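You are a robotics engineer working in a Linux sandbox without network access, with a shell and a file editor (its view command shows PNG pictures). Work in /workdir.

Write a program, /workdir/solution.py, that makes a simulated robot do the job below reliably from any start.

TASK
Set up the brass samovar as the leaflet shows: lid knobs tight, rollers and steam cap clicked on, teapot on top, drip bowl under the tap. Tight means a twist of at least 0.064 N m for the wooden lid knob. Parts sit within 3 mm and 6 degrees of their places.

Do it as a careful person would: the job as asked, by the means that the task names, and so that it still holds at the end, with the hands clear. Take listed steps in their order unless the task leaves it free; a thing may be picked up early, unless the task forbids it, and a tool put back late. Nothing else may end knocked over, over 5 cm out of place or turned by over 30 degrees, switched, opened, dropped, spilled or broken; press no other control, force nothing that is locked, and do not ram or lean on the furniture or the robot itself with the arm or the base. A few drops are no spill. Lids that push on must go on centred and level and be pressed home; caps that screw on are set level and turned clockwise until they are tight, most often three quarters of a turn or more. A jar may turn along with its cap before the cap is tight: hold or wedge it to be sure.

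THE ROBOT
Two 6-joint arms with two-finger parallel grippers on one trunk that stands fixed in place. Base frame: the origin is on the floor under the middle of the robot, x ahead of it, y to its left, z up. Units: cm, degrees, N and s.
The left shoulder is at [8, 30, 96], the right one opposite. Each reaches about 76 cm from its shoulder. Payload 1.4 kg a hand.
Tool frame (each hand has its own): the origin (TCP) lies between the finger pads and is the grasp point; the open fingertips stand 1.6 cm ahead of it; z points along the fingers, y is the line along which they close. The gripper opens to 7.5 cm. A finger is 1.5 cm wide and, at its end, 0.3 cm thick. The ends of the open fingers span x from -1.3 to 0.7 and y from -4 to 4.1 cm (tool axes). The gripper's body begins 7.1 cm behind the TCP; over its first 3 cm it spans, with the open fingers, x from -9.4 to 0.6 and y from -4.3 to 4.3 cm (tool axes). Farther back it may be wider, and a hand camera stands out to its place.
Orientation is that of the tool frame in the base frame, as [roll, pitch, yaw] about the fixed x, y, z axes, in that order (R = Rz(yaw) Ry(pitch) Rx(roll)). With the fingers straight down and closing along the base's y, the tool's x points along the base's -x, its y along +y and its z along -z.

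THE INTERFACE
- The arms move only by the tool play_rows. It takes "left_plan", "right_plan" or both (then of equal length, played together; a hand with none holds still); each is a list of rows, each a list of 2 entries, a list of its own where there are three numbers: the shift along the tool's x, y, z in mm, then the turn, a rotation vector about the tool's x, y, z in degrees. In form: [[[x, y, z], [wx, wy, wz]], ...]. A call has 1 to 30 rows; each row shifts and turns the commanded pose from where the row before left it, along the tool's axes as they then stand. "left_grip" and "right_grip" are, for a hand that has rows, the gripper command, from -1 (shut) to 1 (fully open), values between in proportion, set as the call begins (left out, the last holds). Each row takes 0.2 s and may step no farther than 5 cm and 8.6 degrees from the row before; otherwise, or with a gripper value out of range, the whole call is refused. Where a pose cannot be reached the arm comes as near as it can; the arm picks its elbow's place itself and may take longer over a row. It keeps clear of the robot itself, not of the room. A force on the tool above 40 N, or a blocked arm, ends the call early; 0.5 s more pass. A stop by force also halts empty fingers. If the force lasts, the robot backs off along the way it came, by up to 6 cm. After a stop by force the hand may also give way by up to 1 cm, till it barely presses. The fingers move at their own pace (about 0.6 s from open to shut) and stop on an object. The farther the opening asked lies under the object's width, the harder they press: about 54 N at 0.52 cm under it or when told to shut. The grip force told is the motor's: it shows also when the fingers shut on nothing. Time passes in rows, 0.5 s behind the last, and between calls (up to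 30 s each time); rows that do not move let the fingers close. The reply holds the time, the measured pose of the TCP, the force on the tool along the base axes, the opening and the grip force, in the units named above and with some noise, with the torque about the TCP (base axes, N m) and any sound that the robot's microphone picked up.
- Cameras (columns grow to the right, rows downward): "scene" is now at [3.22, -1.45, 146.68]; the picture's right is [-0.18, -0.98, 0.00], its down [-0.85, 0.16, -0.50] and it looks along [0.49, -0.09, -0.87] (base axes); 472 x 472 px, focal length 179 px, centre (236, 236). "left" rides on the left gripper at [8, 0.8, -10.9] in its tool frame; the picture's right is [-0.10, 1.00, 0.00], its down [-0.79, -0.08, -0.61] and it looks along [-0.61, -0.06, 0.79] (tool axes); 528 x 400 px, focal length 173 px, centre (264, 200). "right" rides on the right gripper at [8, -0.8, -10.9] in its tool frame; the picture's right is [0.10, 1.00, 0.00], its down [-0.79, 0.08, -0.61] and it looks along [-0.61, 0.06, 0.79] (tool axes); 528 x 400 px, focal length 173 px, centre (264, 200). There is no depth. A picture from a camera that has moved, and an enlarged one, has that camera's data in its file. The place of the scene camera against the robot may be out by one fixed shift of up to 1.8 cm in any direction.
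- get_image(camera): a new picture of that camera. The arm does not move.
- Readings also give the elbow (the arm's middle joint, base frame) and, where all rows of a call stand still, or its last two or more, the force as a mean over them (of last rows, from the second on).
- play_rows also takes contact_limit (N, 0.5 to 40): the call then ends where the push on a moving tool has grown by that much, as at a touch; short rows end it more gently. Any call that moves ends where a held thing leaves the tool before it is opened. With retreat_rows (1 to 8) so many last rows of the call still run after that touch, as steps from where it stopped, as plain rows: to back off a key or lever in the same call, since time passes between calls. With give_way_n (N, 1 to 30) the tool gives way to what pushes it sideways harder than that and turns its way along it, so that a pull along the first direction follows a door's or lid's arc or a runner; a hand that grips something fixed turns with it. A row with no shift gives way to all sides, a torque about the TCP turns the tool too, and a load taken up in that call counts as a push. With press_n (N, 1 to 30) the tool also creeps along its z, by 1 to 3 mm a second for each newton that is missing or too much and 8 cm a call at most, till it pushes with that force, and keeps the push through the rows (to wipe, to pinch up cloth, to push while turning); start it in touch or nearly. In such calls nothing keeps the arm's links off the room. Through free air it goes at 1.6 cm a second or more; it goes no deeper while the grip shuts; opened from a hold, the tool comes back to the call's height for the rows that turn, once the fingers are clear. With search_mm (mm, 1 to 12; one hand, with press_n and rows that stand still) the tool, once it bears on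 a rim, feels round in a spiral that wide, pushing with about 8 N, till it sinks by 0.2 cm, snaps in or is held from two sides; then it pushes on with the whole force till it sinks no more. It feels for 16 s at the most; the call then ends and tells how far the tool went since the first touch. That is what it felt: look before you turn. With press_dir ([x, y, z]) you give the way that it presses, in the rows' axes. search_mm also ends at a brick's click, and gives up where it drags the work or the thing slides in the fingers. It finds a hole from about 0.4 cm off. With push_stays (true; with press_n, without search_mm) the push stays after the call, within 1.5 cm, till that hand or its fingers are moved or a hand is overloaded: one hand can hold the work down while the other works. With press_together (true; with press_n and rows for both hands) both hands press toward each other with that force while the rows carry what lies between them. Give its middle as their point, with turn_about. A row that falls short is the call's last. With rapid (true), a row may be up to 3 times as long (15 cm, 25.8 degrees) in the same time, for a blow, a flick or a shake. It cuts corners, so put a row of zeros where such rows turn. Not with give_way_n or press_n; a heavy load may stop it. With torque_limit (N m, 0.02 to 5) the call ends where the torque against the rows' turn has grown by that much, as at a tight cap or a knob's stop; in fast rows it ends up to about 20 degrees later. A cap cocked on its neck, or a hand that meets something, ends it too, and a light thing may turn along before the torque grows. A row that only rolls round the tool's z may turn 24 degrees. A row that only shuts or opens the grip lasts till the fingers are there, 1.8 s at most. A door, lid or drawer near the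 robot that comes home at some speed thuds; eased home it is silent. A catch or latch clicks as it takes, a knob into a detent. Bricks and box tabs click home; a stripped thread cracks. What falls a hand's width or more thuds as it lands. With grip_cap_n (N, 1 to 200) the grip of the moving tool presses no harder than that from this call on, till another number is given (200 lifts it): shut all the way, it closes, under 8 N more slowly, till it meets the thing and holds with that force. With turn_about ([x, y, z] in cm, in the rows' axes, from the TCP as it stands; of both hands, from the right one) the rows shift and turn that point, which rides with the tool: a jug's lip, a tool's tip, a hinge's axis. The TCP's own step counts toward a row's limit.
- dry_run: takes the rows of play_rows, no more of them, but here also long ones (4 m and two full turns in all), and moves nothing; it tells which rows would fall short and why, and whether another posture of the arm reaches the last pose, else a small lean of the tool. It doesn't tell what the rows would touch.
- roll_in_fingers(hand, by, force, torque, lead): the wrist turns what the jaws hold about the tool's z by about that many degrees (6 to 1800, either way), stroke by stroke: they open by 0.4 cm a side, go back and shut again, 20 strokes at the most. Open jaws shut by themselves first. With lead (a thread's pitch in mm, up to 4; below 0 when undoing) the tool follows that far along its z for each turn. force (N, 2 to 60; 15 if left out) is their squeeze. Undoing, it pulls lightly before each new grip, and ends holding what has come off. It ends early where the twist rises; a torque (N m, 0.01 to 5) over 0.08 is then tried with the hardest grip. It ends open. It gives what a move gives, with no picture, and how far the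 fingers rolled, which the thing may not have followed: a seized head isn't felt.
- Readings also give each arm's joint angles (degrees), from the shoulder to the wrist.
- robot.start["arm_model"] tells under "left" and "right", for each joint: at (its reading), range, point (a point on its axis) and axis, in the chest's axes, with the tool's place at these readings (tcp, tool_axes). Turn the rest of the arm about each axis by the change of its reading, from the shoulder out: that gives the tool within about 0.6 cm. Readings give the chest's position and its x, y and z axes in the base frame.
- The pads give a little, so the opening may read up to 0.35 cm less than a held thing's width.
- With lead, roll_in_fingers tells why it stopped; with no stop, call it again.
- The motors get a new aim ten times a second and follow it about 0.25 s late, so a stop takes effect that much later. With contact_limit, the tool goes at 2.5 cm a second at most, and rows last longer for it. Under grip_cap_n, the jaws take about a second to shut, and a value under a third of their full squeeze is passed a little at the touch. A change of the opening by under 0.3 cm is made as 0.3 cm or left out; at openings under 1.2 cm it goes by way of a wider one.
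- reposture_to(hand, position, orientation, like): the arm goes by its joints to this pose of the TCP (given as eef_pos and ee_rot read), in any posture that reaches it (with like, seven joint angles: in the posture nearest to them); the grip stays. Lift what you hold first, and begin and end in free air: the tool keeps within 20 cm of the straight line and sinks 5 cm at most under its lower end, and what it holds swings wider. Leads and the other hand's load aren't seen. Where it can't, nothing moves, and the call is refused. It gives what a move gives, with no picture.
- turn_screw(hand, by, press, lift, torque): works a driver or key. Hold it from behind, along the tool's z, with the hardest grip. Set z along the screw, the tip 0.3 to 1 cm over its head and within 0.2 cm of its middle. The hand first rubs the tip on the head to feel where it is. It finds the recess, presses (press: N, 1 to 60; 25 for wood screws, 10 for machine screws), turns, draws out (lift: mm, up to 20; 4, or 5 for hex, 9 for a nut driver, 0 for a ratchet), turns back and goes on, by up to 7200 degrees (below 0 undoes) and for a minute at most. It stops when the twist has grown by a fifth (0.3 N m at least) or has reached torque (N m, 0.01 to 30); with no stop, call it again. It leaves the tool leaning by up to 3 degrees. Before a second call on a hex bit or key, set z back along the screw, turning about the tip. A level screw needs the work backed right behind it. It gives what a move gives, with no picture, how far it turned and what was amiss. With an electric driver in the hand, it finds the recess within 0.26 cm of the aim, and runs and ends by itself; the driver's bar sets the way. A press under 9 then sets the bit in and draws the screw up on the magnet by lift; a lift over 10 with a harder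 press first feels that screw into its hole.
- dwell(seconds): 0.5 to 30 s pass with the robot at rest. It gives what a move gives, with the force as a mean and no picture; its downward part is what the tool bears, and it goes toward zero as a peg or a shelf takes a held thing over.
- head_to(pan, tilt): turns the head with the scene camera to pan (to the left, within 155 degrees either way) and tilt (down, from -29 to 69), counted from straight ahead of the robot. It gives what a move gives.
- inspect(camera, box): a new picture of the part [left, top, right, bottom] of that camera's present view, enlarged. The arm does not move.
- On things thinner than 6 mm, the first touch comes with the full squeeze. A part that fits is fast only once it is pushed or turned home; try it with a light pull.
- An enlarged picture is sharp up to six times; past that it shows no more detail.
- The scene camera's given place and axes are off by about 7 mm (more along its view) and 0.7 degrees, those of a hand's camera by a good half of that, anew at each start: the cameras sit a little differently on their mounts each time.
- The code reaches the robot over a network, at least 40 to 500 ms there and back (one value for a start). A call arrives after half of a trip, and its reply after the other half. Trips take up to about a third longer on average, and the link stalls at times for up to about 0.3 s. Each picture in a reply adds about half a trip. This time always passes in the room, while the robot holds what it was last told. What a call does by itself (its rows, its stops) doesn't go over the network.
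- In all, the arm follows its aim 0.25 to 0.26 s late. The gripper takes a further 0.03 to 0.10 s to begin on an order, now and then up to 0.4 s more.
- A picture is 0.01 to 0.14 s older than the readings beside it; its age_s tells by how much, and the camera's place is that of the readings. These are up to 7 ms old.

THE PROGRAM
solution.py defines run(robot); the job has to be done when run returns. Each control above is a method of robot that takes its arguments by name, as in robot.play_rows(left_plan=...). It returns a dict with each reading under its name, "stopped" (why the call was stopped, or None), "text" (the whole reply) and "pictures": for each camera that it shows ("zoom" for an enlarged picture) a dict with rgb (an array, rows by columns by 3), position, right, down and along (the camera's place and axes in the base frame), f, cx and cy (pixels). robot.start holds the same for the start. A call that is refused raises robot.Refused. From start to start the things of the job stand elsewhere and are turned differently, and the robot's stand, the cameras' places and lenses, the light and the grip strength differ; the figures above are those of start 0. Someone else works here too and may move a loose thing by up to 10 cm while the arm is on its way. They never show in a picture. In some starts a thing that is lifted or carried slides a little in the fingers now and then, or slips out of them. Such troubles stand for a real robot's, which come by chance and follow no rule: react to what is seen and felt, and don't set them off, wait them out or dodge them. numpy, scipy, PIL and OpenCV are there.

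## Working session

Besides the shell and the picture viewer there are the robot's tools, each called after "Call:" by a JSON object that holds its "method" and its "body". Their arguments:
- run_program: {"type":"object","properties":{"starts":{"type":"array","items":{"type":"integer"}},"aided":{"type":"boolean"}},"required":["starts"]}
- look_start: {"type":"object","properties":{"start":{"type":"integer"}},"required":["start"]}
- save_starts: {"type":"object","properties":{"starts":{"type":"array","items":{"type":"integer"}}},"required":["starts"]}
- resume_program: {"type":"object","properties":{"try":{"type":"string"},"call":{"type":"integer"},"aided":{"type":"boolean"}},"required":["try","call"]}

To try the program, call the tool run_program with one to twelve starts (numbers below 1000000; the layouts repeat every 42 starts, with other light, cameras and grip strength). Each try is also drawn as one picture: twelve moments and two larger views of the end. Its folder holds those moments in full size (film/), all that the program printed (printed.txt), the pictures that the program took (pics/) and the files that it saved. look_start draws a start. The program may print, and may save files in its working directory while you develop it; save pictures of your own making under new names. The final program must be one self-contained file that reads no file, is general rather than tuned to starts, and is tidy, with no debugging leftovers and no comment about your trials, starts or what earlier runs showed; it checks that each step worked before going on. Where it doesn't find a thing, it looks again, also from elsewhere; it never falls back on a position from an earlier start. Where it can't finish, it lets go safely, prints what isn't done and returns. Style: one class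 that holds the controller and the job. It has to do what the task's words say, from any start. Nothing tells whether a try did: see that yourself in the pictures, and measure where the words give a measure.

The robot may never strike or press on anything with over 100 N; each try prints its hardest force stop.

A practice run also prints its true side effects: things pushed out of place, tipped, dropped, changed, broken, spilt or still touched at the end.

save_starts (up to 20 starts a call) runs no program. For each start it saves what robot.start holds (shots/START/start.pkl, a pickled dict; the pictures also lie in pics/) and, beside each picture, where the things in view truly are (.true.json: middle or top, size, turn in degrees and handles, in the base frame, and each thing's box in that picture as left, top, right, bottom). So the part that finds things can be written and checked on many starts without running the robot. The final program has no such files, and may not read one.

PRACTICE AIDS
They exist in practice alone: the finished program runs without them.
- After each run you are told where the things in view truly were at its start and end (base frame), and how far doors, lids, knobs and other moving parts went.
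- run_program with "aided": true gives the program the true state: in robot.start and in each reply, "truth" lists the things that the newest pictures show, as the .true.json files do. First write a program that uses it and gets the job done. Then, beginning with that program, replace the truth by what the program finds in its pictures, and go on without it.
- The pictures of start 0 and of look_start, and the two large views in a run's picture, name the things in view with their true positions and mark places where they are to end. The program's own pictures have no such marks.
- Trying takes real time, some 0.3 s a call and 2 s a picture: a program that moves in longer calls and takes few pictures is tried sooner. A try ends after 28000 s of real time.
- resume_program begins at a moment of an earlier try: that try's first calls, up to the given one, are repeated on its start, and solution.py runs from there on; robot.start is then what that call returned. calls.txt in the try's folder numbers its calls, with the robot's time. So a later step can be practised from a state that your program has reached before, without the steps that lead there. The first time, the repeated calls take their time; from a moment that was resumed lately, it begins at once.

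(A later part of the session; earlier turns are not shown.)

```bash
cd /workdir; cat src/a_geom.py src/b_shape.py src/c_parts.py
```

```text
"""Sets up a brass samovar as its leaflet shows, with two arms and three cameras.

Every part has a shape model whose edges are fitted to the pictures. That gives the true pose of
the parts and of the hands, which the arms' own readings miss by millimetres and degrees.
Units are cm, degrees and N; poses are 4x4 matrices in the base frame unless told otherwise.
"""
import itertools
from collections import Counter
from functools import cached_property

import cv2
import numpy as np
from scipy.spatial import ConvexHull, cKDTree
from scipy.spatial.transform import Rotation

X, Y, Z = np.eye(3)
inv, norm = np.linalg.inv, np.linalg.norm
RANDOM = np.random.default_rng(1)


# ---------------------------------------------------------------- geometry

def unit(v):
    v = np.asarray(v, float)
    return v / (norm(v, axis=-1, keepdims=True) + 1e-12)


def turn(vector):
    """Rotation matrix of a rotation vector in degrees."""
    return cv2.Rodrigues(np.radians(np.asarray(vector, float)))[0]


def rotvec(R):
    return np.degrees(Rotation.from_matrix(R[:3, :3]).as_rotvec())


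def pose(position=(0, 0, 0), R=None):
    T = np.eye(4)
    T[:3, 3] = position
    if R is not None:
        T[:3, :3] = R
    return T


def upright(position, yaw=0):
    return pose(position, turn(Z * yaw))


def shifted(T, shift):
    return pose(shift) @ T


def turned(T, vector, pivot):
    R = turn(vector)
    return pose(pivot + R @ (T[:3, 3] - pivot), R @ T[:3, :3])


def apply(T, points):
    return np.asarray(points, float) @ T[:3, :3].T + T[:3, 3]


def heading(v):
    return np.degrees(np.arctan2(v[1], v[0]))


def wrap(angle, period=360):
    return (angle + period / 2) % period - period / 2


def angle_between(a, b):
    return np.degrees(np.arctan2(norm(np.cross(a, b)), np.dot(a, b)))


def swing(a, b):
    """The smallest rotation vector that takes direction a to b."""
    return unit(np.cross(a, b)) * angle_between(a, b)


def across(axis):
    """Two unit vectors square to the axis and to each other."""
    a = unit(np.cross(axis, X if abs(axis[0]) < 0.8 else Y))
    return a, np.cross(axis, a)


def twist(T):
    return np.r_[T[:3, 3], rotvec(T)]


def untwist(v):
    """The pose, or poses, of a shift and a rotation vector."""
    v = np.asarray(v, float)
    T = np.tile(np.eye(4), v.shape[:-1] + (1, 1))
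    T[..., :3, 3] = v[..., :3]
    T[..., :3, :3] = Rotation.from_rotvec(np.radians(v[..., 3:])).as_matrix()
    return T


def adjoint(T):
    """Takes a small twist in the axes of T to the parent's axes."""
    R, A = T[:3, :3], np.zeros((6, 6))
    A[:3, :3] = A[3:, 3:] = R
    A[:3, 3:] = np.radians(np.cross(T[:3, 3], R.T).T)
    return A


def spins(angles):
    return untwist(np.outer(angles, np.r_[0, 0, 0, Z]))


def box_distance(points, low, high):
    beyond = np.maximum(np.subtract(low, points), np.subtract(points, high))
    return norm(np.maximum(beyond, 0), axis=-1) + np.minimum(beyond.max(-1), 0)


def first(items):
    return items[0]


def camera_pose(picture):
    U, _, V = np.linalg.svd(np.c_[picture['right'], picture['down'], picture['along']])
    return pose(picture['position'], U @ V)

# ---------------------------------------------------------------- shapes

class Shape:
    """A solid made of turned pieces and convex blocks; it tells where its edges show."""

    def __init__(self, spacing):
        self.spacing = spacing
        self.cones, self.blocks = np.zeros((0, 9)), []
        self.creases, self.sides = np.zeros((0, 14)), np.zeros((0, 16))
        self.cloud = np.zeros((0, 3))

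    def _count(self, length):
        return int(np.ceil(length / self.spacing))

    def lathe(self, profile, at=(0, 0, 0), axis=Z, rims=True):
        """A turned piece. The profile of (radius, height) runs up the outside, then inward."""
        profile, at, axis = np.array(profile, float), np.array(at, float), unit(axis)
        steps = np.diff(profile, axis=0)
        normals = unit(steps[:, ::-1] * [1, -1])
        e1, e2 = across(axis)
        for (r, h), step, n in zip(profile, steps, normals):
            rise = step[1] if abs(step[1]) > 1e-3 else 1e-3
            self.cones = np.vstack([self.cones, np.r_[at + h * axis, axis, rise, r, step[0] / rise]])
            if n[0] > 0.05:
                count = self._count(norm(step))
                rows = [np.r_[at + (h + k * step[1]) * axis, axis, r + k * step[0], n, step, side, 0, 0, 0, 0]
                        for k in (np.arange(count) + 0.5) / count for side in (-1, 1)]
                self.sides = np.vstack([self.sides, rows])
        for (r, h), n1, n2 in zip(profile[1:], normals, normals[1:]):
            if not rims or n1[0] * n2[1] - n1[1] * n2[0] <= 0:
                continue
            angles = np.linspace(0, 2 * np.pi, max(12, self._count(2 * np.pi * r)), endpoint=False)
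            out = np.outer(np.cos(angles), e1) + np.outer(np.sin(angles), e2)
            rows = np.c_[at + h * axis + r * out, np.cross(axis, out), n1[0] * out + n1[1] * axis,
                         n2[0] * out + n2[1] * axis, np.full(len(out), n1 @ n2 < 0.72), np.zeros(len(out))]
            self.creases = np.vstack([self.creases, rows])
        for a, b in zip(profile, profile[1:]):
            for r, h in np.linspace(a, b, self._count(norm(b - a)) + 1):
                angles = np.linspace(0, 2 * np.pi, 1 + self._count(2 * np.pi * r), endpoint=False)[:, None]
                self.cloud = np.vstack([self.cloud, at + h * axis + r * (np.cos(angles) * e1 + np.sin(angles) * e2)])
        return self

    def tube(self, points, radii):
        points = np.array(points, float)
        radii = np.broadcast_to(radii, len(points))
        for a, b, ra, rb in zip(points, points[1:], radii, radii[1:]):
            self.lathe([(ra, 0), (rb, norm(b - a))], a, b - a, rims=False)
        return self

    def block(self, points, edges=True):
        """The convex hull of the points."""
        points = np.array(points, float)
        hull = ConvexHull(points)
        self.blocks.append(np.unique(hull.equations.round(5), axis=0))
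        for a, b, c in points[hull.simplices]:
            n = self._count(min(max(norm(b - a), norm(c - a)), 40 * self.spacing))
            u, v = np.triu_indices(n + 1)
            self.cloud = np.vstack([self.cloud, a + np.outer(u, b - a) / n + np.outer(n - v, c - a) / n])
        pairs = [(i, j) for i, near in enumerate(hull.neighbors) for j in near if j > i]
        for i, j in pairs if edges else []:
            n1, n2 = hull.equations[[i, j], :3]
            a, b = points[np.intersect1d(hull.simplices[i], hull.simplices[j])]
            count = self._count(norm(b - a))
            if n1 @ n2 < 0.999:
                rows = [np.r_[a + k * (b - a), unit(b - a), n1, n2, n1 @ n2 < 0.72, 0]
                        for k in (np.arange(count) + 0.5) / count]
                self.creases = np.vstack([self.creases, rows])
        return self

    def box(self, xs, ys, zs, edges=True):
        return self.block(list(itertools.product(xs, ys, zs)), edges)

    @cached_property
    def middle(self):
        return (self.cloud.min(0) + self.cloud.max(0)) / 2

    @cached_property
    def reach(self):
        return norm(self.cloud - self.middle, axis=1).max() + 0.05

    @cached_property
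    def surface(self):
        """Points spread evenly over the solid."""
        return self.cloud[np.unique(np.floor(self.cloud / (0.7 * self.spacing)), axis=0, return_index=True)[1]]

    def edges(self, eye):
        """Points, tangents and outward normals of the edges that face the eye, and which are outlines."""
        c, s = self.creases, self.sides
        facing = [((eye - c[:, :3]) * c[:, k:k + 3]).sum(1) > 0 for k in (6, 9)]
        outline = facing[0] != facing[1]
        shown = outline | (facing[0] & (c[:, 12] > 0))
        axis, to_eye = s[:, 3:6], eye - s[:, :3]
        height = (to_eye * axis).sum(1)
        level = to_eye - height[:, None] * axis
        cos = (s[:, 7] * s[:, 6] - s[:, 8] * height) / (s[:, 7] * norm(level, axis=1) + 1e-9)
        sin = np.sqrt(np.clip(1 - cos ** 2, 0, 1)) * s[:, 11]
        out = cos[:, None] * unit(level) + sin[:, None] * np.cross(axis, unit(level))
        keep = np.r_[shown, np.abs(cos) < 0.98]
        return (np.vstack([c[:, :3], s[:, :3] + s[:, 6:7] * out])[keep],
                np.vstack([c[:, 3:6], unit(s[:, 9:10] * out + s[:, 10:11] * axis)])[keep],
                np.vstack([unit(c[:, 6:9] + c[:, 9:12]), s[:, 7:8] * out + s[:, 8:9] * axis])[keep],
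                np.r_[outline, np.ones(len(s), bool)][keep])

    def hides(self, eye, points):
        """Which of the points the solid hides from the eye."""
        hidden = np.zeros(len(points), bool)
        middle, reach = self.middle, self.reach
        rays = points - eye
        along = np.clip(rays @ (middle - eye) / (rays ** 2).sum(1), 0, 1)
        near = norm(eye + along[:, None] * rays - middle, axis=1) < reach
        rays, hit = rays[near], np.zeros(near.sum(), bool)
        if not len(rays):
            return hidden
        with np.errstate(divide='ignore', invalid='ignore'):
            if len(self.cones):
                offset, axis = eye - self.cones[:, :3], self.cones[:, 3:6]
                rise, radius, slope = self.cones[:, 6:].T
                h0, dh = (offset * axis).sum(1), rays @ axis.T
                r0, dr = radius + slope * h0, slope * dh
                a = (rays ** 2).sum(1)[:, None] - dh ** 2 - dr ** 2
                b = rays @ offset.T - h0 * dh - r0 * dr
                root = np.sqrt(b * b - a * ((offset ** 2).sum(1) - h0 ** 2 - r0 ** 2))
                for t in ((-b - root) / a, (-b + root) / a):
                    k = (h0 + t * dh) / rise
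                    hit |= ((t > 0) & (t < 1) & (k >= 0) & (k <= 1)).any(1)
            for planes in self.blocks:
                rate = rays @ planes[:, :3].T + 1e-12
                t = -(planes[:, :3] @ eye + planes[:, 3]) / rate
                hit |= np.where(rate < 0, t, 0).max(1).clip(0) < np.where(rate > 0, t, 1).min(1).clip(None, 1)
        hidden[near] = hit
        return hidden



# ---------------------------------------------------------------- the things of the job
# A part's origin is the middle of its foot. The samovar's tap and the lid's vent point along -x.

def samovar_shape():
    shape = Shape(0.3).box((-5.42, 5.42), (-5.42, 5.42), (1.3, 1.9))
    shape.lathe([(4.4, 1.9), (4.4, 2.58), (2.78, 3.24), (2.78, 5.28), (2.95, 5.84), (5.22, 6.66), (6.55, 8.49),
                 (6.76, 12.04), (6.58, 15.35), (6.12, 16.86), (6.53, 17.13), (6.53, 17.23), (5.92, 17.23), (5.92, 9),
                 (2.18, 9), (2.18, 20.5), (1.88, 20.64), (1.81, 20.64), (1.81, 9)])
    for sx, sy in itertools.product((-1, 1), repeat=2):
        xs = (2.61 * sx, 3.05 * sx)
        shape.box(xs, (5.6 * sy, 10.08 * sy), (14.11, 14.67))
        shape.box(xs, (9.73 * sy, 10.08 * sy), (14.67, 15.37)).box(xs, (8.73 * sy, 9.08 * sy), (14.67, 15.37))
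    shape.lathe([(0, 6.86), (0.72, 6.86), (1.08, 7.3), (1.08, 9.64), (0.65, 9.64), (0.65, 7.4)], (-9.82, 0, 0))
    shape.tube([(-6, 0, 8.22), (-9.2, 0, 8.22)], 0.62)
    return shape.tube([(-10.8, 0, 8.22), (-12.02, 0, 8.22), (-12.4, 0, 7.57), (-12.87, 0, 6.06)], 0.47)


def lid_shape():
    shape = Shape(0.25).lathe([(5.4, 0), (5.64, 0), (5.64, 0.5), (6.6, 0.5), (6.6, 0.8), (4.5, 1.1), (2.7, 1.3),
                               (2.7, 2.21), (2.59, 2.44), (2.27, 2.44), (2.27, 0.6), (5.4, 0.6)])
    shape.spacing = 0.13
    for y in (-4.61, 4.61):
        shape.lathe([(0.23, 1.1), (0.23, 1.96), (0.16, 2.06), (0, 2.06)], (0, y, 0))
    return shape.lathe([(0.4, 1.1), (0.4, 1.75), (0.32, 1.87), (0, 1.87)], (-4.63, 0, 0))


def key_shape():
    shape = Shape(0.15).lathe([(0, 0), (0.34, 0), (0.47, 0.27), (0.47, 2.1), (0.84, 2.1), (0.84, 2.29), (0.36, 2.53),
                               (0.25, 3.4), (0, 3.4)])
    a = np.arange(13) * np.pi / 6
    for y, z in ((-0.92, 4.07), (0.92, 4.07), (0, 5.2)):
        shape.tube(np.c_[0 * a, y + 0.7 * np.cos(a), z + 0.7 * np.sin(a)], 0.21)
    return shape


def teapot_shape():
    shape = Shape(0.25).lathe([(0, 0), (2.65, 0), (2.65, 0.62), (3.9, 1.8), (4.33, 2.98), (3.7, 5.07), (2.3, 5.98),
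                               (2.52, 6.58), (2.56, 6.8), (2.2, 6.8), (2.1, 6.1), (3.8, 3), (0, 0.5)])
    handle = (3.25, 5.09), (5.3, 5.61), (6.32, 5.48), (7.08, 4.02), (6.26, 3.13), (4.22, 2.16)
    shape.tube([(0, -y, z) for y, z in handle], 0.4)
    return shape.tube([(0, 3.86, 2.41), (0, 5.43, 3.5), (0, 6.07, 5.32), (0, 7.32, 6.66)], 0.56)


def cutting_board_shape():
    shape = Shape(0.5).box((-9.95, 9.95), (-13.95, 13.95), (0.05, 0.92)).box((-8, -3), (9.85, 12.65), (1, 1.4))
    shape.spacing = 0.25
    return shape.lathe([(1.3, 1.4), (1.3, 2.6), (0.6, 2.6), (0.6, 1.4)], (-5.5, 11.25, 0))


# A finger's cross-sections in the tool frame: z, from x, to x, from y, to y.
FINGER_SECTIONS = np.array([(-5, -7.78, 0.58, 0.29, 2.28), (-3.2, -4.84, 0.56, 0.21, 1.54), (-1.3, -2.91, 0.54, 0, 0.75),
                            (1.15, -1.02, 0.55, 0, 0.28), (1.6, -0.5, 0.47, 0, 0.26)])


def finger_spheres():
    spheres = []
    for z in (1.46, 1.1, 0.6, 0, -0.7, -1.5, -2.5, -3.7, -5.1):
        x0, x1, y0, y1 = (np.interp(z, FINGER_SECTIONS[:, 0], column) for column in FINGER_SECTIONS.T[1:])
        r = (y1 - y0) / 2
        spheres += [(x, y0 + r, z, r) for x in np.linspace(x0 + r, x1 - r, 5)]
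    return np.array(spheres)


def finger_shape(side):
    shape = Shape(0.2)
    for pair in zip(FINGER_SECTIONS, FINGER_SECTIONS[1:]):
        shape.block([(x, side * y, s[0]) for s in pair for x in s[1:3] for y in s[3:]])
    c = shape.creases
    shape.creases = c[((abs(c[:, 5]) > 0.1) | (c[:, 2] > 1.59)) & (c[:, 12] > 0)]
    return shape


SAMOVAR, CUTTING_BOARD = samovar_shape(), cutting_board_shape()
BOARD_HALF = np.array([10, 14])
GREEN_BOARD = Shape(0.5).box((-9.92, 9.92), (-13.92, 13.92), (0.05, 0.92))
TABLE_SIZE, TABLE_HEIGHT = np.array([80.0, 121.6]), 74.0
TABLE = Shape(1.5).box((0, TABLE_SIZE[0]), (-TABLE_SIZE[1] / 2, TABLE_SIZE[1] / 2), (-3, -0.12))
LEAFLET = Shape(1).block([(x, y, z) for x, z in ((0, 0), (15.3, 26.5), (19.3, 0)) for y in (-21, 21)])
FINGERS = finger_shape(-1), finger_shape(1)
PALM = Shape(3).box((-10, 1), (-6.2, 6.2), (-9.3, -5), False).box((-7.4, -1.4), (-3, 3), (-21, -9), False)
FOREARM = Shape(5).block([(x, y, z + k) for x, z in ((-3, 0), (27, 6)) for y in (-4, 4) for k in (-4, 4)], False)
WRIST = Shape(5).box((0, 11), (-3.5, 3.5), (-3.5, 10), False)


class Grip:
    """A way to pinch a part: where, along which line, how wide it is there and how far up the fingers."""

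    def __init__(self, middle, closing, width, depth=1.1, spare=1.5, cost=0.0):
        self.middle, self.closing, self.width = np.array(middle, float), closing, width
        self.depth, self.opening, self.cost = depth, min(width + spare, 7.5), cost

    def tool(self, pitch, side):
        """The tool's pose in the part's frame, leaning by the pitch from the part's axis."""
        y = side * self.closing
        R = turn(-pitch * y) @ np.c_[np.cross(y, -Z), y, -Z]
        return pose(self.middle, R) @ pose((0.03, 0, -self.depth))


class Kind:
    """A kind of part.

    stops are the tilts at which it may be put down, rests are all at which it can lie. period is the turn
    about its axis that leaves it the same (0: any). A hold is a grip with a pose of the tool; twins are
    moves that leave the part the same.
    """

    def __init__(self, name, colour, shape, grips, stops=(0,), rests=(), period=0, reversible=False):
        self.name, self.colour, self.shape, self.stops, rests = name, colour, shape, stops, stops + rests
        self.lead = shape.middle if reversible else np.zeros(3)
        self.rests, self.period, self.reversible = rests, period, reversible
        self.twins = spins(np.arange(0, 360, period or 15))
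        if reversible:
            self.twins = np.vstack([self.twins, turned(np.eye(4), 180 * X, shape.middle) @ self.twins])
        pitches = np.arange(-180, 180, 7.5) if len(rests) > 1 else np.arange(-30, 91, 5) + rests[0]
        holds = [(grip, spin @ grip.tool(pitch, side)) for grip in grips for pitch in pitches
                 for spin in spins(np.arange(0, 360, 15) if period == 360 else [0])
                 for side in ((1, -1) if grip.middle[:2].any() else (1,))]
        self.grips, self.tools = [grip for grip, _ in holds], np.array([tool for _, tool in holds])

    def resting(self, tilt, yaw):
        """Its pose at rest, with its middle over the origin."""
        R = turn(Z * yaw) @ turn(Y * tilt)
        return pose((R @ -self.shape.middle) * [1, 1, 0] - Z * (self.shape.cloud @ R[2]).min(), R)

    def nearest(self, T, other):
        """Of the poses that look like T, the one that is turned least from the other."""
        T = min(T @ self.twins, key=lambda twin: norm(rotvec(twin @ inv(other))))
        return T if self.period else pose(T[:3, 3], turn(swing(other[:3, 2], T[:3, 2])) @ other[:3, :3])

    def yaws(self, tilt, step):
        """The turns that make it look different at this tilt."""
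        return np.arange(0, (self.period or 1) if tilt % 180 == 0 else 180 if self.reversible else 360, step)


def lathe(spacing, *profile):
    return Shape(spacing).lathe(profile)


ROLLER = Kind('handle roller', 'wood', lathe(
    0.15, (0, 0), (0.22, 0), (0.22, 0.6), (0.68, 0.6), (0.85, 1.7), (0.85, 4.6), (0.68, 5.7), (0.22, 5.7),
    (0.22, 6.3), (0, 6.3)), [Grip((0, 0, 3.15), Y, 1.7, 1.15)], stops=(90,), reversible=True)
KEY = Kind('tap key', 'brass', key_shape(), [Grip((0, 0, 4.6), X, 0.42, 0.6, 2), Grip((0, 0, 4.07), Y, 3.66, 0.4, cost=0.7),
                                              Grip((0, 0, 4.07), Y, 3.66, 1.25, cost=2)], stops=(99,), rests=(0,), period=180)
LID = Kind('ring lid', 'brass', lid_shape(), [Grip((0, 0, 2.15), Y, 5.4)], period=360)
KNOB = Kind('lid knob', 'wood', lathe(
    0.1, (0.25, 0), (0.77, 0), (0.77, 0.29), (0.56, 0.5), (0.98, 0.85), (1.1, 1.83), (0.85, 2.27), (0, 2.42)),
    [Grip((0, 0, 1.5), Y, 2.15, spare=1)], stops=(0, 87), rests=(180,))
TURNING = Grip((0, 0, 1.9), Y, 2.15, 1.0, 1.0)
STEAM_CAP = Kind('steam cap', 'brass', lathe(0.1, (0.4, 0), (0.75, 0), (0.75, 1), (0.52, 1.39), (0, 1.5)),
                 [Grip((0, 0, 0.9), Y, 1.5)], rests=(90,))
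FLUE_CAP = Kind('flue cap', 'brass', lathe(
    0.13, (0, 0), (1.65, 0), (1.65, 0.6), (2.26, 0.6), (2.26, 0.85), (1.25, 1.15), (0.4, 1.4), (0.4, 1.62), (0.77, 1.65),
    (0.77, 2.22), (0.55, 2.44), (0, 2.5)), [Grip((0, 0, 2.15), Y, 1.55)])
CROWN = Kind('crown', 'brass', lathe(
    0.25, (2.75, 0), (2.96, 0), (2.96, 4.46), (3.68, 5.21), (3.68, 6), (3.33, 6), (3.33, 5.34), (2.75, 5.34), (2.75, 0)),
    [Grip((3.5, 0, 6.15), X, 0.37, spare=1.1)])
TEAPOT = Kind('teapot', 'china', teapot_shape(), [Grip((0, 0, 6.7), Y, 5.1)], period=360)
TEAPOT_LID = Kind('teapot lid', 'china', lathe(
    0.13, (0, 0), (2, 0), (2, 0.6), (2.62, 0.6), (2.62, 0.78), (1.31, 1.32), (0.41, 1.46), (0.41, 1.85), (0.71, 1.9),
    (0.71, 2.53), (0.5, 2.72), (0, 2.8)), [Grip((0, 0, 2.3), Y, 1.42)])
BOWL = Kind('drip bowl', 'brass', lathe(
    0.2, (0, 0), (1.7, 0), (1.7, 0.25), (2.67, 1.45), (2.9, 3), (2.71, 3), (2.47, 1.5), (1.5, 0.35), (0, 0.35)),
    [Grip((0, 0, 2.6), Y, 5.8), Grip((2.78, 0, 2.8), X, 0.2, cost=0.5)])
KINDS = (LID, TEAPOT, CROWN, BOWL, TEAPOT_LID, FLUE_CAP, ROLLER, ROLLER, KEY, KNOB, KNOB, STEAM_CAP)
```

```bash
cd /workdir; cat src/d_fit.py src/e_arm.py
```

```text
# ---------------------------------------------------------------- fitting shapes to pictures

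class Frame:
    """A pose that a fit may adjust: of a thing, a hand or a camera, carried by its parent."""

    def __init__(self, T, shape=None, parent=None):
        self.T, self.shape, self.parent = T.copy(), shape, parent

    @property
    def world(self):
        return self.T if self.parent is None else self.parent.world @ self.T

    @property
    def middle(self):
        return apply(self.world, self.shape.middle)

    def move(self, M):
        """Makes a move that is given in the base frame."""
        self.T = self.T @ inv(self.world) @ M @ self.world

    def carried_by(self, frame):
        return frame is self or (self.parent is not None and self.parent.carried_by(frame))


class Part(Frame):
    """A part of the job: loose, held (a hand is its parent) or set on a seat (its carrier is).

    setbacks are, for each arm and hold, a cost that grows with each try, so that others get their turn.
    """

    def __init__(self, kind, T):
        super().__init__(T, kind.shape)
        self.kind, self.seat, self.turned, self.setbacks = kind, None, 0, np.zeros((2, len(kind.tools)))
        self.examined = self.checked = self.stalled = self.fast = False

    def attach(self, parent):
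        self.T, self.parent = self.world if parent is None else inv(parent.world) @ self.world, parent

    def set(self, seat, carrier):
        self.attach(carrier)
        self.seat, self.turned, self.checked, self.fast = seat, 0, False, seat.fixing != 'screw'

    def unset(self):
        self.attach(None)
        self.seat, self.examined = None, False


def hidden_by(things, eye, points):
    hidden = np.zeros(len(points), bool)
    for thing in things if len(points) else []:
        local = inv(thing.world)
        hidden |= thing.shape.hides(apply(local, eye), apply(local, points))
    return hidden


class Picture:
    """One picture, the frame of its camera, and the things whose edges or bulk show in it."""

    def __init__(self, data, camera, things=(), screens=()):
        self.rgb, self.f = data['rgb'], data['f']
        self.centre = np.array([data['cx'], data['cy']]) - 0.5
        self.size = np.array(self.rgb.shape[1::-1])
        self.camera, self.things, self.screens = camera, list(things), list(screens)
        self.cast = data.get('cast', np.zeros(2))
        self.smooth, self.maps = cv2.GaussianBlur(self.rgb.astype(np.float32), (0, 0), 0.9), {}
        # Edges are taken from the root of the brightness, so that those of dark things count too.
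        lifted = cv2.GaussianBlur(24 * np.sqrt(self.rgb + np.float32(10)), (0, 0), 1.1)
        gx, gy = (cv2.Sobel(lifted, cv2.CV_32F, *d, scale=1 / 8) for d in ((1, 0), (0, 1)))
        self.tensor = np.dstack([(gx * gx).sum(2), (gx * gy).sum(2), (gy * gy).sum(2)])
        self.grain = 2 + 2 * np.sqrt(np.median((self.tensor[..., 0] + self.tensor[..., 2])[::4, ::4]))

    def cut(self, middle, radius, things, scale=1):
        """The part of the picture about a place, with other things in it."""
        pixel, depth = self.project(middle)
        low, high = (np.clip(pixel + k * radius * self.f / depth, [0, 0] + 8 * (k > 0) * np.ones(2), self.size - 8 * (k < 0))
                     .astype(int) for k in (-1, 1))
        high -= (high - low) % scale
        rgb = cv2.resize(self.rgb[low[1]:high[1], low[0]:high[0]], tuple((high - low) // scale), interpolation=cv2.INTER_AREA)
        cx, cy = (self.centre + 0.5 - low) / scale
        return Picture(dict(rgb=rgb, f=self.f / scale, cx=cx, cy=cy, cast=self.cast), self.camera, things,
                       self.things + self.screens)

    def project(self, points):
        local = apply(inv(self.camera.world), points)
        return local[..., :2] / np.maximum(local[..., 2:], 1e-3) * self.f + self.centre, local[..., 2]

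    def ray(self, pixel):
        return self.camera.world[:3, :3] @ unit(np.r_[(np.asarray(pixel) - self.centre) / self.f, 1])

    def holds(self, pixels, border=2):
        return ((pixels > border) & (pixels < self.size - 1 - border)).all(-1)

    def sample(self, image, points):
        """The image's values where the points show, for those in the picture."""
        pixels = self.project(points)[0]
        u, v = np.round(np.clip(pixels, 0, self.size - 1)).astype(int).T
        return (image[v, u].T * self.holds(pixels)).T

    @cached_property
    def chroma(self):
        return -np.diff(np.log(self.smooth + 8)).astype(np.float32)

    def coloured(self, colour):
        red, yellow = np.moveaxis(self.chroma - self.cast, -1, 0)
        if colour == 'brass':
            return (yellow > 0.3 + 1.1 * np.maximum(red, 0)) & (red > -0.15)
        if colour == 'wood':
            return (red > 0.2) & (yellow < 0.95 * red)
        return (red > -0.07) & (red < 0.2) & (yellow < 0.3)

    def hidden(self, points, but=None):
        things = [thing for thing in dict.fromkeys(self.things + self.screens) if thing is not but]
        return hidden_by(things, self.camera.world[:3, 3], points)

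    def edges(self, thing):
        """The thing's visible edge points: place, pixel, outward pixel normal, depth, outline or not."""
        T, eye = thing.world, self.camera.world[:3, 3]
        points, tangents, normals, outline = thing.shape.edges(apply(inv(T), eye))
        points, tangents, normals = apply(T, points), tangents @ T[:3, :3].T, normals @ T[:3, :3].T
        pixels, depth = self.project(points)
        along = self.project(points + 0.01 * tangents)[0] - pixels
        keep = self.holds(pixels) & (depth > 2) & (norm(along, axis=1) * depth > 0.002 * self.f)
        index = np.flatnonzero(keep)
        index = index[~self.hidden(points[index] + 0.03 * normals[index])]
        # One point for every few pixels is enough.
        index = index[np.unique((pixels[index] // 3) @ [1, 1000], return_index=True)[1]]
        side = unit(along[index, ::-1] * [1, -1])
        outward = self.project(points[index] + 0.01 * normals[index])[0] - pixels[index]
        side *= np.where((side * outward).sum(1) < 0, -1, 1)[:, None]
        return points[index], pixels[index], side, depth[index], outline[index]

    def _strength(self, tensor, normals):
        xx, xy, yy = np.moveaxis(tensor, -1, 0)
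        nx, ny = normals[..., 0], normals[..., 1]
        square = np.maximum(xx * nx * nx + 2 * xy * nx * ny + yy * ny * ny, 0)
        return np.maximum(np.sqrt(square) - 1.5 * np.sqrt(np.maximum(xx + yy - square, 0)), 0)

    def peaks(self, pixels, normals, span):
        """Edge peaks along each normal: their offsets in pixels and their weights from 0 to 1."""
        steps = np.arange(-span - 1, span + 2)
        grid = (pixels[:, None] + steps[:, None] * normals[:, None]).astype(np.float32)
        g = self._strength(cv2.remap(self.tensor, grid, None, cv2.INTER_LINEAR), normals[:, None])
        left, mid, right = g[:, :-2], g[:, 1:-1], g[:, 2:]
        offsets = steps[1:-1] + np.clip(0.5 * (right - left) / (2 * mid - left - right + 1e-6), -0.5, 0.5)
        return offsets, np.where((mid >= left) & (mid > right), mid ** 2 / (mid ** 2 + self.grain ** 2), 0)

    def edge_maps(self, slack):
        """Edge weight in each of 12 directions, spread by the slack in pixels."""
        slack = int(round(slack))
        if slack not in self.maps:
            maps = []
            for angle in np.arange(12) * np.pi / 12:
                g = self._strength(self.tensor, np.array([np.cos(angle), np.sin(angle)], np.float32))
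                g = g * g / (g * g + (1.5 * self.grain) ** 2)
                if slack:
                    g = cv2.dilate(g, cv2.getStructuringElement(cv2.MORPH_ELLIPSE, (2 * slack + 1,) * 2))
                    g = cv2.GaussianBlur(g, (0, 0), 0.6 * slack)
                maps.append(g - 0.6 * cv2.blur(g, (8 * slack + 15,) * 2))
            self.maps[slack] = np.array(maps, np.float32)
        return self.maps[slack]

    def support(self, thing, within=1.5):
        """How well the picture bears out the thing's edges, from 0 to 1, and how many were tried."""
        _, pixels, normals, depth, outline = self.edges(thing)
        if not len(pixels):
            return 0.0, 0
        within = np.maximum(within, 0.03 * self.f / depth)[:, None]
        offsets, weights = self.peaks(pixels, normals, int(within.max()) + 2)
        best = (weights * np.exp(-0.5 * (offsets / within) ** 2)).max(1)
        return float(np.average(best, weights=np.where(outline, 1, 0.4))), len(pixels)

    def tint(self, part):
        """The share of the part's visible surface that has its colour."""
        points = apply(part.world, part.shape.surface[::len(part.shape.surface) // 200 + 1])
        points = points[self.holds(self.project(points)[0]) & ~self.hidden(points, but=part)]
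        return float(self.sample(self.coloured(part.kind.colour), points).mean()) if len(points) else 0.0

    def score(self, part):
        """How sure it is, by edges and colour, that the part is there."""
        support, count = self.support(part)
        return support * min(1.0, 0.3 + self.tint(part)) * (count > 15)


def doubt_about(frame, shifts, turns):
    """A covariance in a thing's own axes, from deviations along and about the base's axes at its middle."""
    A = inv(adjoint(frame.world)) @ adjoint(pose(frame.middle))
    return A @ np.diag(np.maximum(np.r_[shifts, turns], 0.01) ** 2) @ A.T


def information(sigmas):
    sigmas = np.asarray(sigmas, float)
    return inv(sigmas) if sigmas.ndim == 2 else np.diag(1 / np.maximum(sigmas, 1e-3) ** 2)


def fit(pictures, free, slacks=(0.3, 0.12, 0.05), priors=None):
    """Adjusts the free frames till the things' edges lie on those in the pictures.

    free maps each frame to its doubt: six standard deviations along and about its own axes, or a
    covariance. Each slack, in cm, is how far from the model a round looks for edges.
    Returns the covariance of each free frame.
    """
    frames = list(free)
    priors = {f: (priors or {}).get(f, f.T).copy() for f in frames}
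    prior = np.zeros((6 * len(frames),) * 2)
    for i, frame in enumerate(frames):
        prior[6 * i:6 * i + 6, 6 * i:6 * i + 6] = information(free[frame])
    normal = prior
    for slack in slacks:
        terms, adjoints = [], [adjoint(f.world) for f in frames]
        for picture in pictures:
            for thing in picture.things:
                signs = [thing.carried_by(f) - picture.camera.carried_by(f) for f in frames]
                points, pixels, normals, depth, outline = picture.edges(thing) if any(signs) else [[]] * 5
                if len(points) < 4:
                    continue
                slope = np.c_[normals, -(normals * (pixels - picture.centre)).sum(1) / picture.f]
                slope = (slope * (picture.f / depth)[:, None]) @ picture.camera.world[:3, :3].T
                rows = np.c_[slope, np.radians(np.cross(points, slope))]
                width = np.clip(slack * picture.f / depth, 0.9, 20)
                noise = np.hypot(0.5, 0.02 * picture.f / depth) * np.sqrt(np.maximum(len(points) / 40, 1))
                terms.append((np.hstack([s * rows @ A for s, A in zip(signs, adjoints)]), width,
                              np.where(outline, 1, 0.5) / noise ** 2,
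                              *picture.peaks(pixels, normals, int(2.5 * width.max()) + 1)))
        drift = np.concatenate([twist(inv(priors[f]) @ f.T) for f in frames])
        step = np.zeros(len(prior))
        for narrowing in (1, 1, 1, 0.8, 0.65, 0.5, 0.5):
            normal, pull = prior.copy(), -prior @ drift
            for J, width, trust, offsets, weights in terms:
                width = np.maximum(width * narrowing, 0.8)
                likely = weights * np.exp(-0.5 * ((offsets - (J @ step)[:, None]) / width[:, None]) ** 2)
                total = likely.sum(1)
                target = (likely ** 2 * offsets).sum(1) / ((likely ** 2).sum(1) + 1e-30)
                w = trust * total / (total + 0.25)
                normal += J.T @ (J * w[:, None])
                pull += J.T @ (w * target)
            step = np.linalg.solve(normal, pull)
        for i, frame in enumerate(frames):
            frame.T = frame.T @ untwist(step[6 * i:6 * i + 6])
    covariance = inv(normal)
    return {f: covariance[6 * i:6 * i + 6, 6 * i:6 * i + 6] for i, f in enumerate(frames)}


def sweep(pictures, frame, moves, slack):
    """Scores each of many small moves (4x4, base frame) of a frame by the edges in the pictures."""
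    scores, total = np.zeros(len(moves)), 1e-9
    for picture in pictures:
        for thing in picture.things:
            sign = thing.carried_by(frame) - picture.camera.carried_by(frame)
            points, _, normals, depth, outline = picture.edges(thing) if sign else [[]] * 5
            if len(points) < 4:
                continue
            pick = np.unique(np.linspace(0, len(points) - 1, 150).astype(int))
            weights = np.where(outline[pick], 1, 0.5) * (len(points) / len(pick)) ** 0.5
            maps = picture.edge_maps(np.clip(slack * picture.f / np.median(depth), 0, 10))
            bins = np.round(np.arctan2(normals[pick, 1], normals[pick, 0]) * 12 / np.pi).astype(int) % 12
            M = (inv(picture.camera.world) @ (moves if sign > 0 else inv(moves))).astype(np.float32)
            local = M[:, :3, :3] @ points[pick].T.astype(np.float32) + M[:, :3, 3:]
            scale = picture.f / np.maximum(local[:, 2], 0.5)
            u, v = ((local[:, k] * scale + picture.centre[k] + 0.5).astype(int) for k in (0, 1))
            inside = (u >= 0) & (v >= 0) & (u < picture.size[0]) & (v < picture.size[1])
            scores += (maps[bins, v * inside, u * inside] * inside) @ weights
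            total += weights.sum()
    return scores / total


def grid_moves(T, extents, steps):
    """Moves (base frame) that shift and turn a pose through a grid in its own axes."""
    axes = [np.arange(-int(e / s + 1e-6), int(e / s + 1e-6) + 1) * s for e, s in zip(extents, steps)]
    return T @ untwist(np.stack(np.meshgrid(*axes, indexing='ij'), -1).reshape(-1, 6)) @ inv(T)


def snap(pictures, frame, moves, slack):
    """Makes the best of the moves."""
    scores = sweep(pictures, frame, moves, slack)
    frame.move(moves[scores.argmax()])
    return scores.max()


def search(pictures, frame, doubt, slacks, count=3000):
    """Finds where a frame's edges fit best within its doubt, by ever finer random tries."""
    root, start = np.linalg.cholesky(inv(information(doubt))), frame.world
    best = np.zeros((1, 6))
    for k, slack in enumerate(slacks):
        tries = best[RANDOM.integers(len(best), size=count)] + RANDOM.normal(size=(count, 6)) * 1.2 * 0.4 ** k
        tries[:len(best)] = best
        scores = sweep(pictures, frame, start @ untwist(tries @ root.T) @ inv(frame.world), slack)
        best = tries[np.argsort(0.002 * (tries ** 2).sum(1) - scores)[:count // 100]]
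        frame.move(start @ untwist(root @ best[0]) @ inv(frame.world))


def seek(pictures, part, doubt, margin=0.06):
    """Searches for a part within the doubt, and moves it if it fits better there by the margin; tells if it did."""
    views = [picture.cut(part.middle, 2 * part.shape.reach + 3, [part]) for picture in pictures]

    def support():
        values, counts = np.array([view.support(part) for view in views]).T
        return np.average(values, weights=counts + 1e-3)

    start, before = part.T, support()
    search(views, part, doubt, (0.25, 0.12, 0.06), 2500)
    fit(views, {part: doubt}, (0.1, 0.05), {part: start})
    better = support() > max(before + margin, 0.2)
    part.T = part.T if better else start
    return better



# ---------------------------------------------------------------- an arm

def joint(offset, axis, degrees):
    """Poses at an offset, turned about x, y or z (0, 1, 2) by each of the angles."""
    T = np.tile(pose(offset), np.shape(degrees) + (1, 1))
    i, j = (axis + 1) % 3, (axis + 2) % 3
    T[..., i, i] = T[..., j, j] = np.cos(np.radians(degrees))
    T[..., j, i] = np.sin(np.radians(degrees))
    T[..., i, j] = -T[..., j, i]
    return T


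class Arm:
    """One arm's kinematics, and what has been learnt of how its true joints differ from their readings.

    Joint angles are true ones unless they are called readings. The errors are a Kalman filter's state:
    joint offsets, joint flex under load, a twist of the base, and one of the tool that fades with travel.
    """
    LOW, HIGH = np.array([-148, -88, 16, -88, 2, -118]), np.array([173, 118, 175, 88, 178, 118])
    PARKED = np.array([-66, -8, 92, 78, 90, 0.])
    FLANGE = pose((16.63, 0, -4.4), turn(Y * 90))
    WEIGHTS = ((1, (0, 0, 13), 12), (2, (12, 0, 5), 9), (3, (4, 0, 2), 4.5), (4, (3, 0, 0), 4), (5, (8, 0, 0), 6))
    FRICTION = np.array([0.25, 0.17, 0.08, 0.52, 0.44, 0.38])
    SLIP = np.array([0.16, 0.35, 0.45, 0.35, 0.3, 0.7])
    STIFFNESS = np.radians([80, 80, 80, 10, 10, 10])
    FLEX, FLEX_DOUBT = np.array([0, 0, 0, 0, 0, 0.]), np.array([0.01, 0.3, 0.3, 1, 1, 1])
    LOCAL_DOUBT = np.array([0.1, 0.1, 0.1, 0.2, 0.2, 0.2])

    # Spheres (x, y, z, radius) that cover the links, the gripper's body and a finger.
    LINK_SPHERES = {1: [(0, 0, 13, 6), (0, 0, 20, 6)], 2: [(6.1 * k, 0, 1.5 * k, 5.5) for k in range(5)],
                    3: [(7.4, 0, 6.3, 5.2), (7.4, 0, 0, 4.5)]}
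    PALM_SPHERES = np.array([(x, y, -7.6, 2.3) for x in (-8.2, -5.7, -3.2, -0.7) for y in (-3, 0, 3)]
                            + [(-4.4, 0, z, 3.8) for z in (-11, -14, -17, -20)]
                            + [(-8.5, 0, -10, 2.4), (2, 0, -13.5, 1.8), (5.3, 0, -13, 1.8), (8.7, 0, -11.8, 1.9)])
    FINGER_SPHERES = finger_spheres()

    def __init__(self, name):
        self.name, self.side = name, 1 if name == 'left' else -1
        self.shoulder = np.array([6, 30 * self.side, 96])
        self.errors = np.r_[np.zeros(6), self.FLEX, np.zeros(12)]
        self.doubt = np.diag(np.r_[[2.0] * 6, self.FLEX_DOUBT, 1.2, 1.2, 0.4, 0.3, 0.3, 1, self.LOCAL_DOUBT] ** 2)
        self.readings = self.command = self.held = None
        self.push, self.bias = np.zeros(3), np.zeros(6)
        self.hand = Frame(np.eye(4), PALM)
        self.camera = Frame(np.eye(4), parent=self.hand)
        self.fingers = [Frame(np.eye(4), shape, self.hand) for shape in FINGERS]
        self.limbs = Frame(np.eye(4), FOREARM), Frame(np.eye(4), WRIST)

    def links(self, q):
        """The frames of the six links and of the tool."""
        q, s = np.moveaxis(np.asarray(q, float), -1, 0), self.side
        steps = (joint(self.shoulder, 2, -s * q[0]), joint((2, 0, 0), 1, q[1]), joint((0, 0, 26.4), 1, q[2] - 90),
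                 joint((24.5, 0, 6), 1, q[3]), joint((7.4, 0, 0), 2, s * (q[4] - 90)), joint((0, 0, 0), 0, -s * q[5]),
                 self.FLANGE)
        return list(itertools.accumulate(steps, np.matmul))

    def angles(self, T):
        """The joint angles that put the tool at the poses; NaN where none do."""
        wrist = T @ inv(self.FLANGE)
        x, y, z = np.moveaxis(wrist[..., :3, 3] - self.shoulder, -1, 0)
        pan = np.arctan2(y, x)
        R = joint((0, 0, 0), 2, -np.degrees(pan)) @ wrist
        pitch, roll = np.arctan2(-R[..., 2, 0], R[..., 0, 0]), np.arctan2(-R[..., 1, 2], R[..., 1, 1])
        u, v = np.hypot(x, y) - 2 - 7.4 * np.cos(pitch), z + 7.4 * np.sin(pitch)
        with np.errstate(invalid='ignore'):
            lean = np.pi / 2 - np.arctan2(v, u) - np.arccos((60.71 + u * u + v * v) / (52.8 * np.hypot(u, v)))
        fore = np.arctan2(6, 24.5) - np.arctan2(v - 26.4 * np.cos(lean), u - 26.4 * np.sin(lean))
        yaw = np.arcsin(np.clip(R[..., 1, 0], -1, 1))
        return np.degrees(np.stack([-self.side * pan, lean, fore - lean + np.pi / 2, pitch - fore,
                                    np.pi / 2 + self.side * yaw, -self.side * roll], -1))

    def jacobian(self, q):
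        """The tool's shift and turn (base axes) for a degree of each joint."""
        links, s = self.links(q), self.side
        axes = [sign * link[:3, k] for link, k, sign in zip(links, (2, 1, 1, 1, 2, 0), (-s, 1, 1, 1, s, -s))]
        return np.array([np.r_[np.radians(np.cross(a, links[6][:3, 3] - link[:3, 3])), a]
                         for a, link in zip(axes, links)]).T

    def torques(self, q, force):
        """The joint torques, in N m, that go with a force at the tool."""
        return np.degrees(force @ self.jacobian(q)[:3]) / 100

    def weight(self, q):
        """The torques that the arm's own weight puts on the joints."""
        links, J = self.links(q), self.jacobian(q)
        total = np.zeros(6)
        for k, middle, newtons in self.WEIGHTS:
            rise = np.degrees(J[2]) + np.cross(J[3:].T, apply(links[k], middle) - links[6][:3, 3])[:, 2]
            total[:k + 1] -= newtons * rise[:k + 1] / 100
        return total

    def strength(self, q, way):
        """The hardest push in a direction; any harder, and a joint gives so far that the arm counts as blocked."""
        return 12 / abs(self.torques(q, way) / self.STIFFNESS).max()

    def friction(self, q):
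        """The degrees by which each joint trails its command."""
        return self.FRICTION + 0.09 * abs(self.weight(q))

    def true_angles(self, readings, errors=None):
        errors = self.errors if errors is None else errors
        return readings + errors[:6] + errors[6:12] * self.weight(readings)

    def as_readings(self, q):
        guess = 2 * q - self.true_angles(q)
        return guess + q - self.true_angles(guess)

    def _base(self, errors):
        return pose(self.shoulder) @ untwist(errors[12:18]) @ pose(-self.shoulder)

    def place(self, q, errors=None):
        """Where the tool truly is at these joint angles."""
        errors = self.errors if errors is None else errors
        return self._base(errors) @ self.links(q)[6] @ untwist(errors[18:])

    def reach(self, T):
        """The joint angles that truly put the tool at the poses."""
        return self.angles(inv(self._base(self.errors)) @ T @ inv(untwist(self.errors[18:])))

    def room(self, q):
        """How many degrees the joints have left to their nearest limit."""
        readings = q - self.errors[:6]
        return np.nan_to_num(np.minimum(readings - self.LOW, self.HIGH - readings).min(-1), nan=-99)

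    def spheres(self, q, width):
        """Centres and radii of the spheres that cover the arm; the fingers' come first."""
        finger = self.FINGER_SPHERES + np.c_[0, 1, 0, 0] * np.reshape(width, (-1, 1, 1)) / 2
        palm = self.PALM_SPHERES.copy()
        palm[-1, 1] = 0.8 * self.side
        links, base, tool = self.links(q), self._base(self.errors), self.place(q)
        groups = [(tool, finger), (tool, finger * [1, -1, 1, 1]), (tool, palm[None])]
        groups += [(base @ links[k], np.array([spheres])) for k, spheres in self.LINK_SPHERES.items()]
        return (np.hstack([local[..., :3] @ T[:, :3, :3].swapaxes(1, 2) + T[:, None, :3, 3] for T, local in groups]),
                np.concatenate([local[0, :, 3] for _, local in groups]))

    def opened_to(self, width):
        self.width = width
        for side, finger in zip((-1, 1), self.fingers):
            finger.T = pose(Y * side * width / 2)

    def moved_to(self, readings):
        if self.readings is not None:
            fade = np.r_[np.ones(18), [np.exp(-max(norm(readings - self.readings) - 0.3, 0) / 40)] * 6]
            self.errors *= fade
            self.doubt = self.doubt * np.outer(fade, fade) + np.diag((1 - fade ** 2) * np.r_[[0] * 18, self.LOCAL_DOUBT] ** 2)
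        self.readings, self.q = readings, self.true_angles(readings)
        self.hand.T = self.expected = self.place(self.q)
        for limb, link in zip(self.limbs, self.links(self.q)[2:]):
            limb.T = self._base(self.errors) @ link

    def _sensitivity(self):
        nudged = self.errors + 1e-3 * np.eye(24)
        return np.array([twist(inv(self.expected) @ self.place(self.true_angles(self.readings, e), e))
                         for e in nudged]).T / 1e-3

    def hand_doubt(self):
        H = self._sensitivity()
        return H @ self.doubt @ H.T

    def learn(self, covariance):
        """Takes in a fit that has moved the hand's frame and left it with this covariance."""
        H, seen = self._sensitivity(), self.hand.T
        before = H @ self.doubt @ H.T
        gain = self.doubt @ H.T @ inv(before)
        for _ in range(2):
            self.errors = self.errors + gain @ twist(inv(self.expected) @ seen)
            self.moved_to(self.readings)
        self.doubt = self.doubt - gain @ (before - covariance) @ gain.T
```

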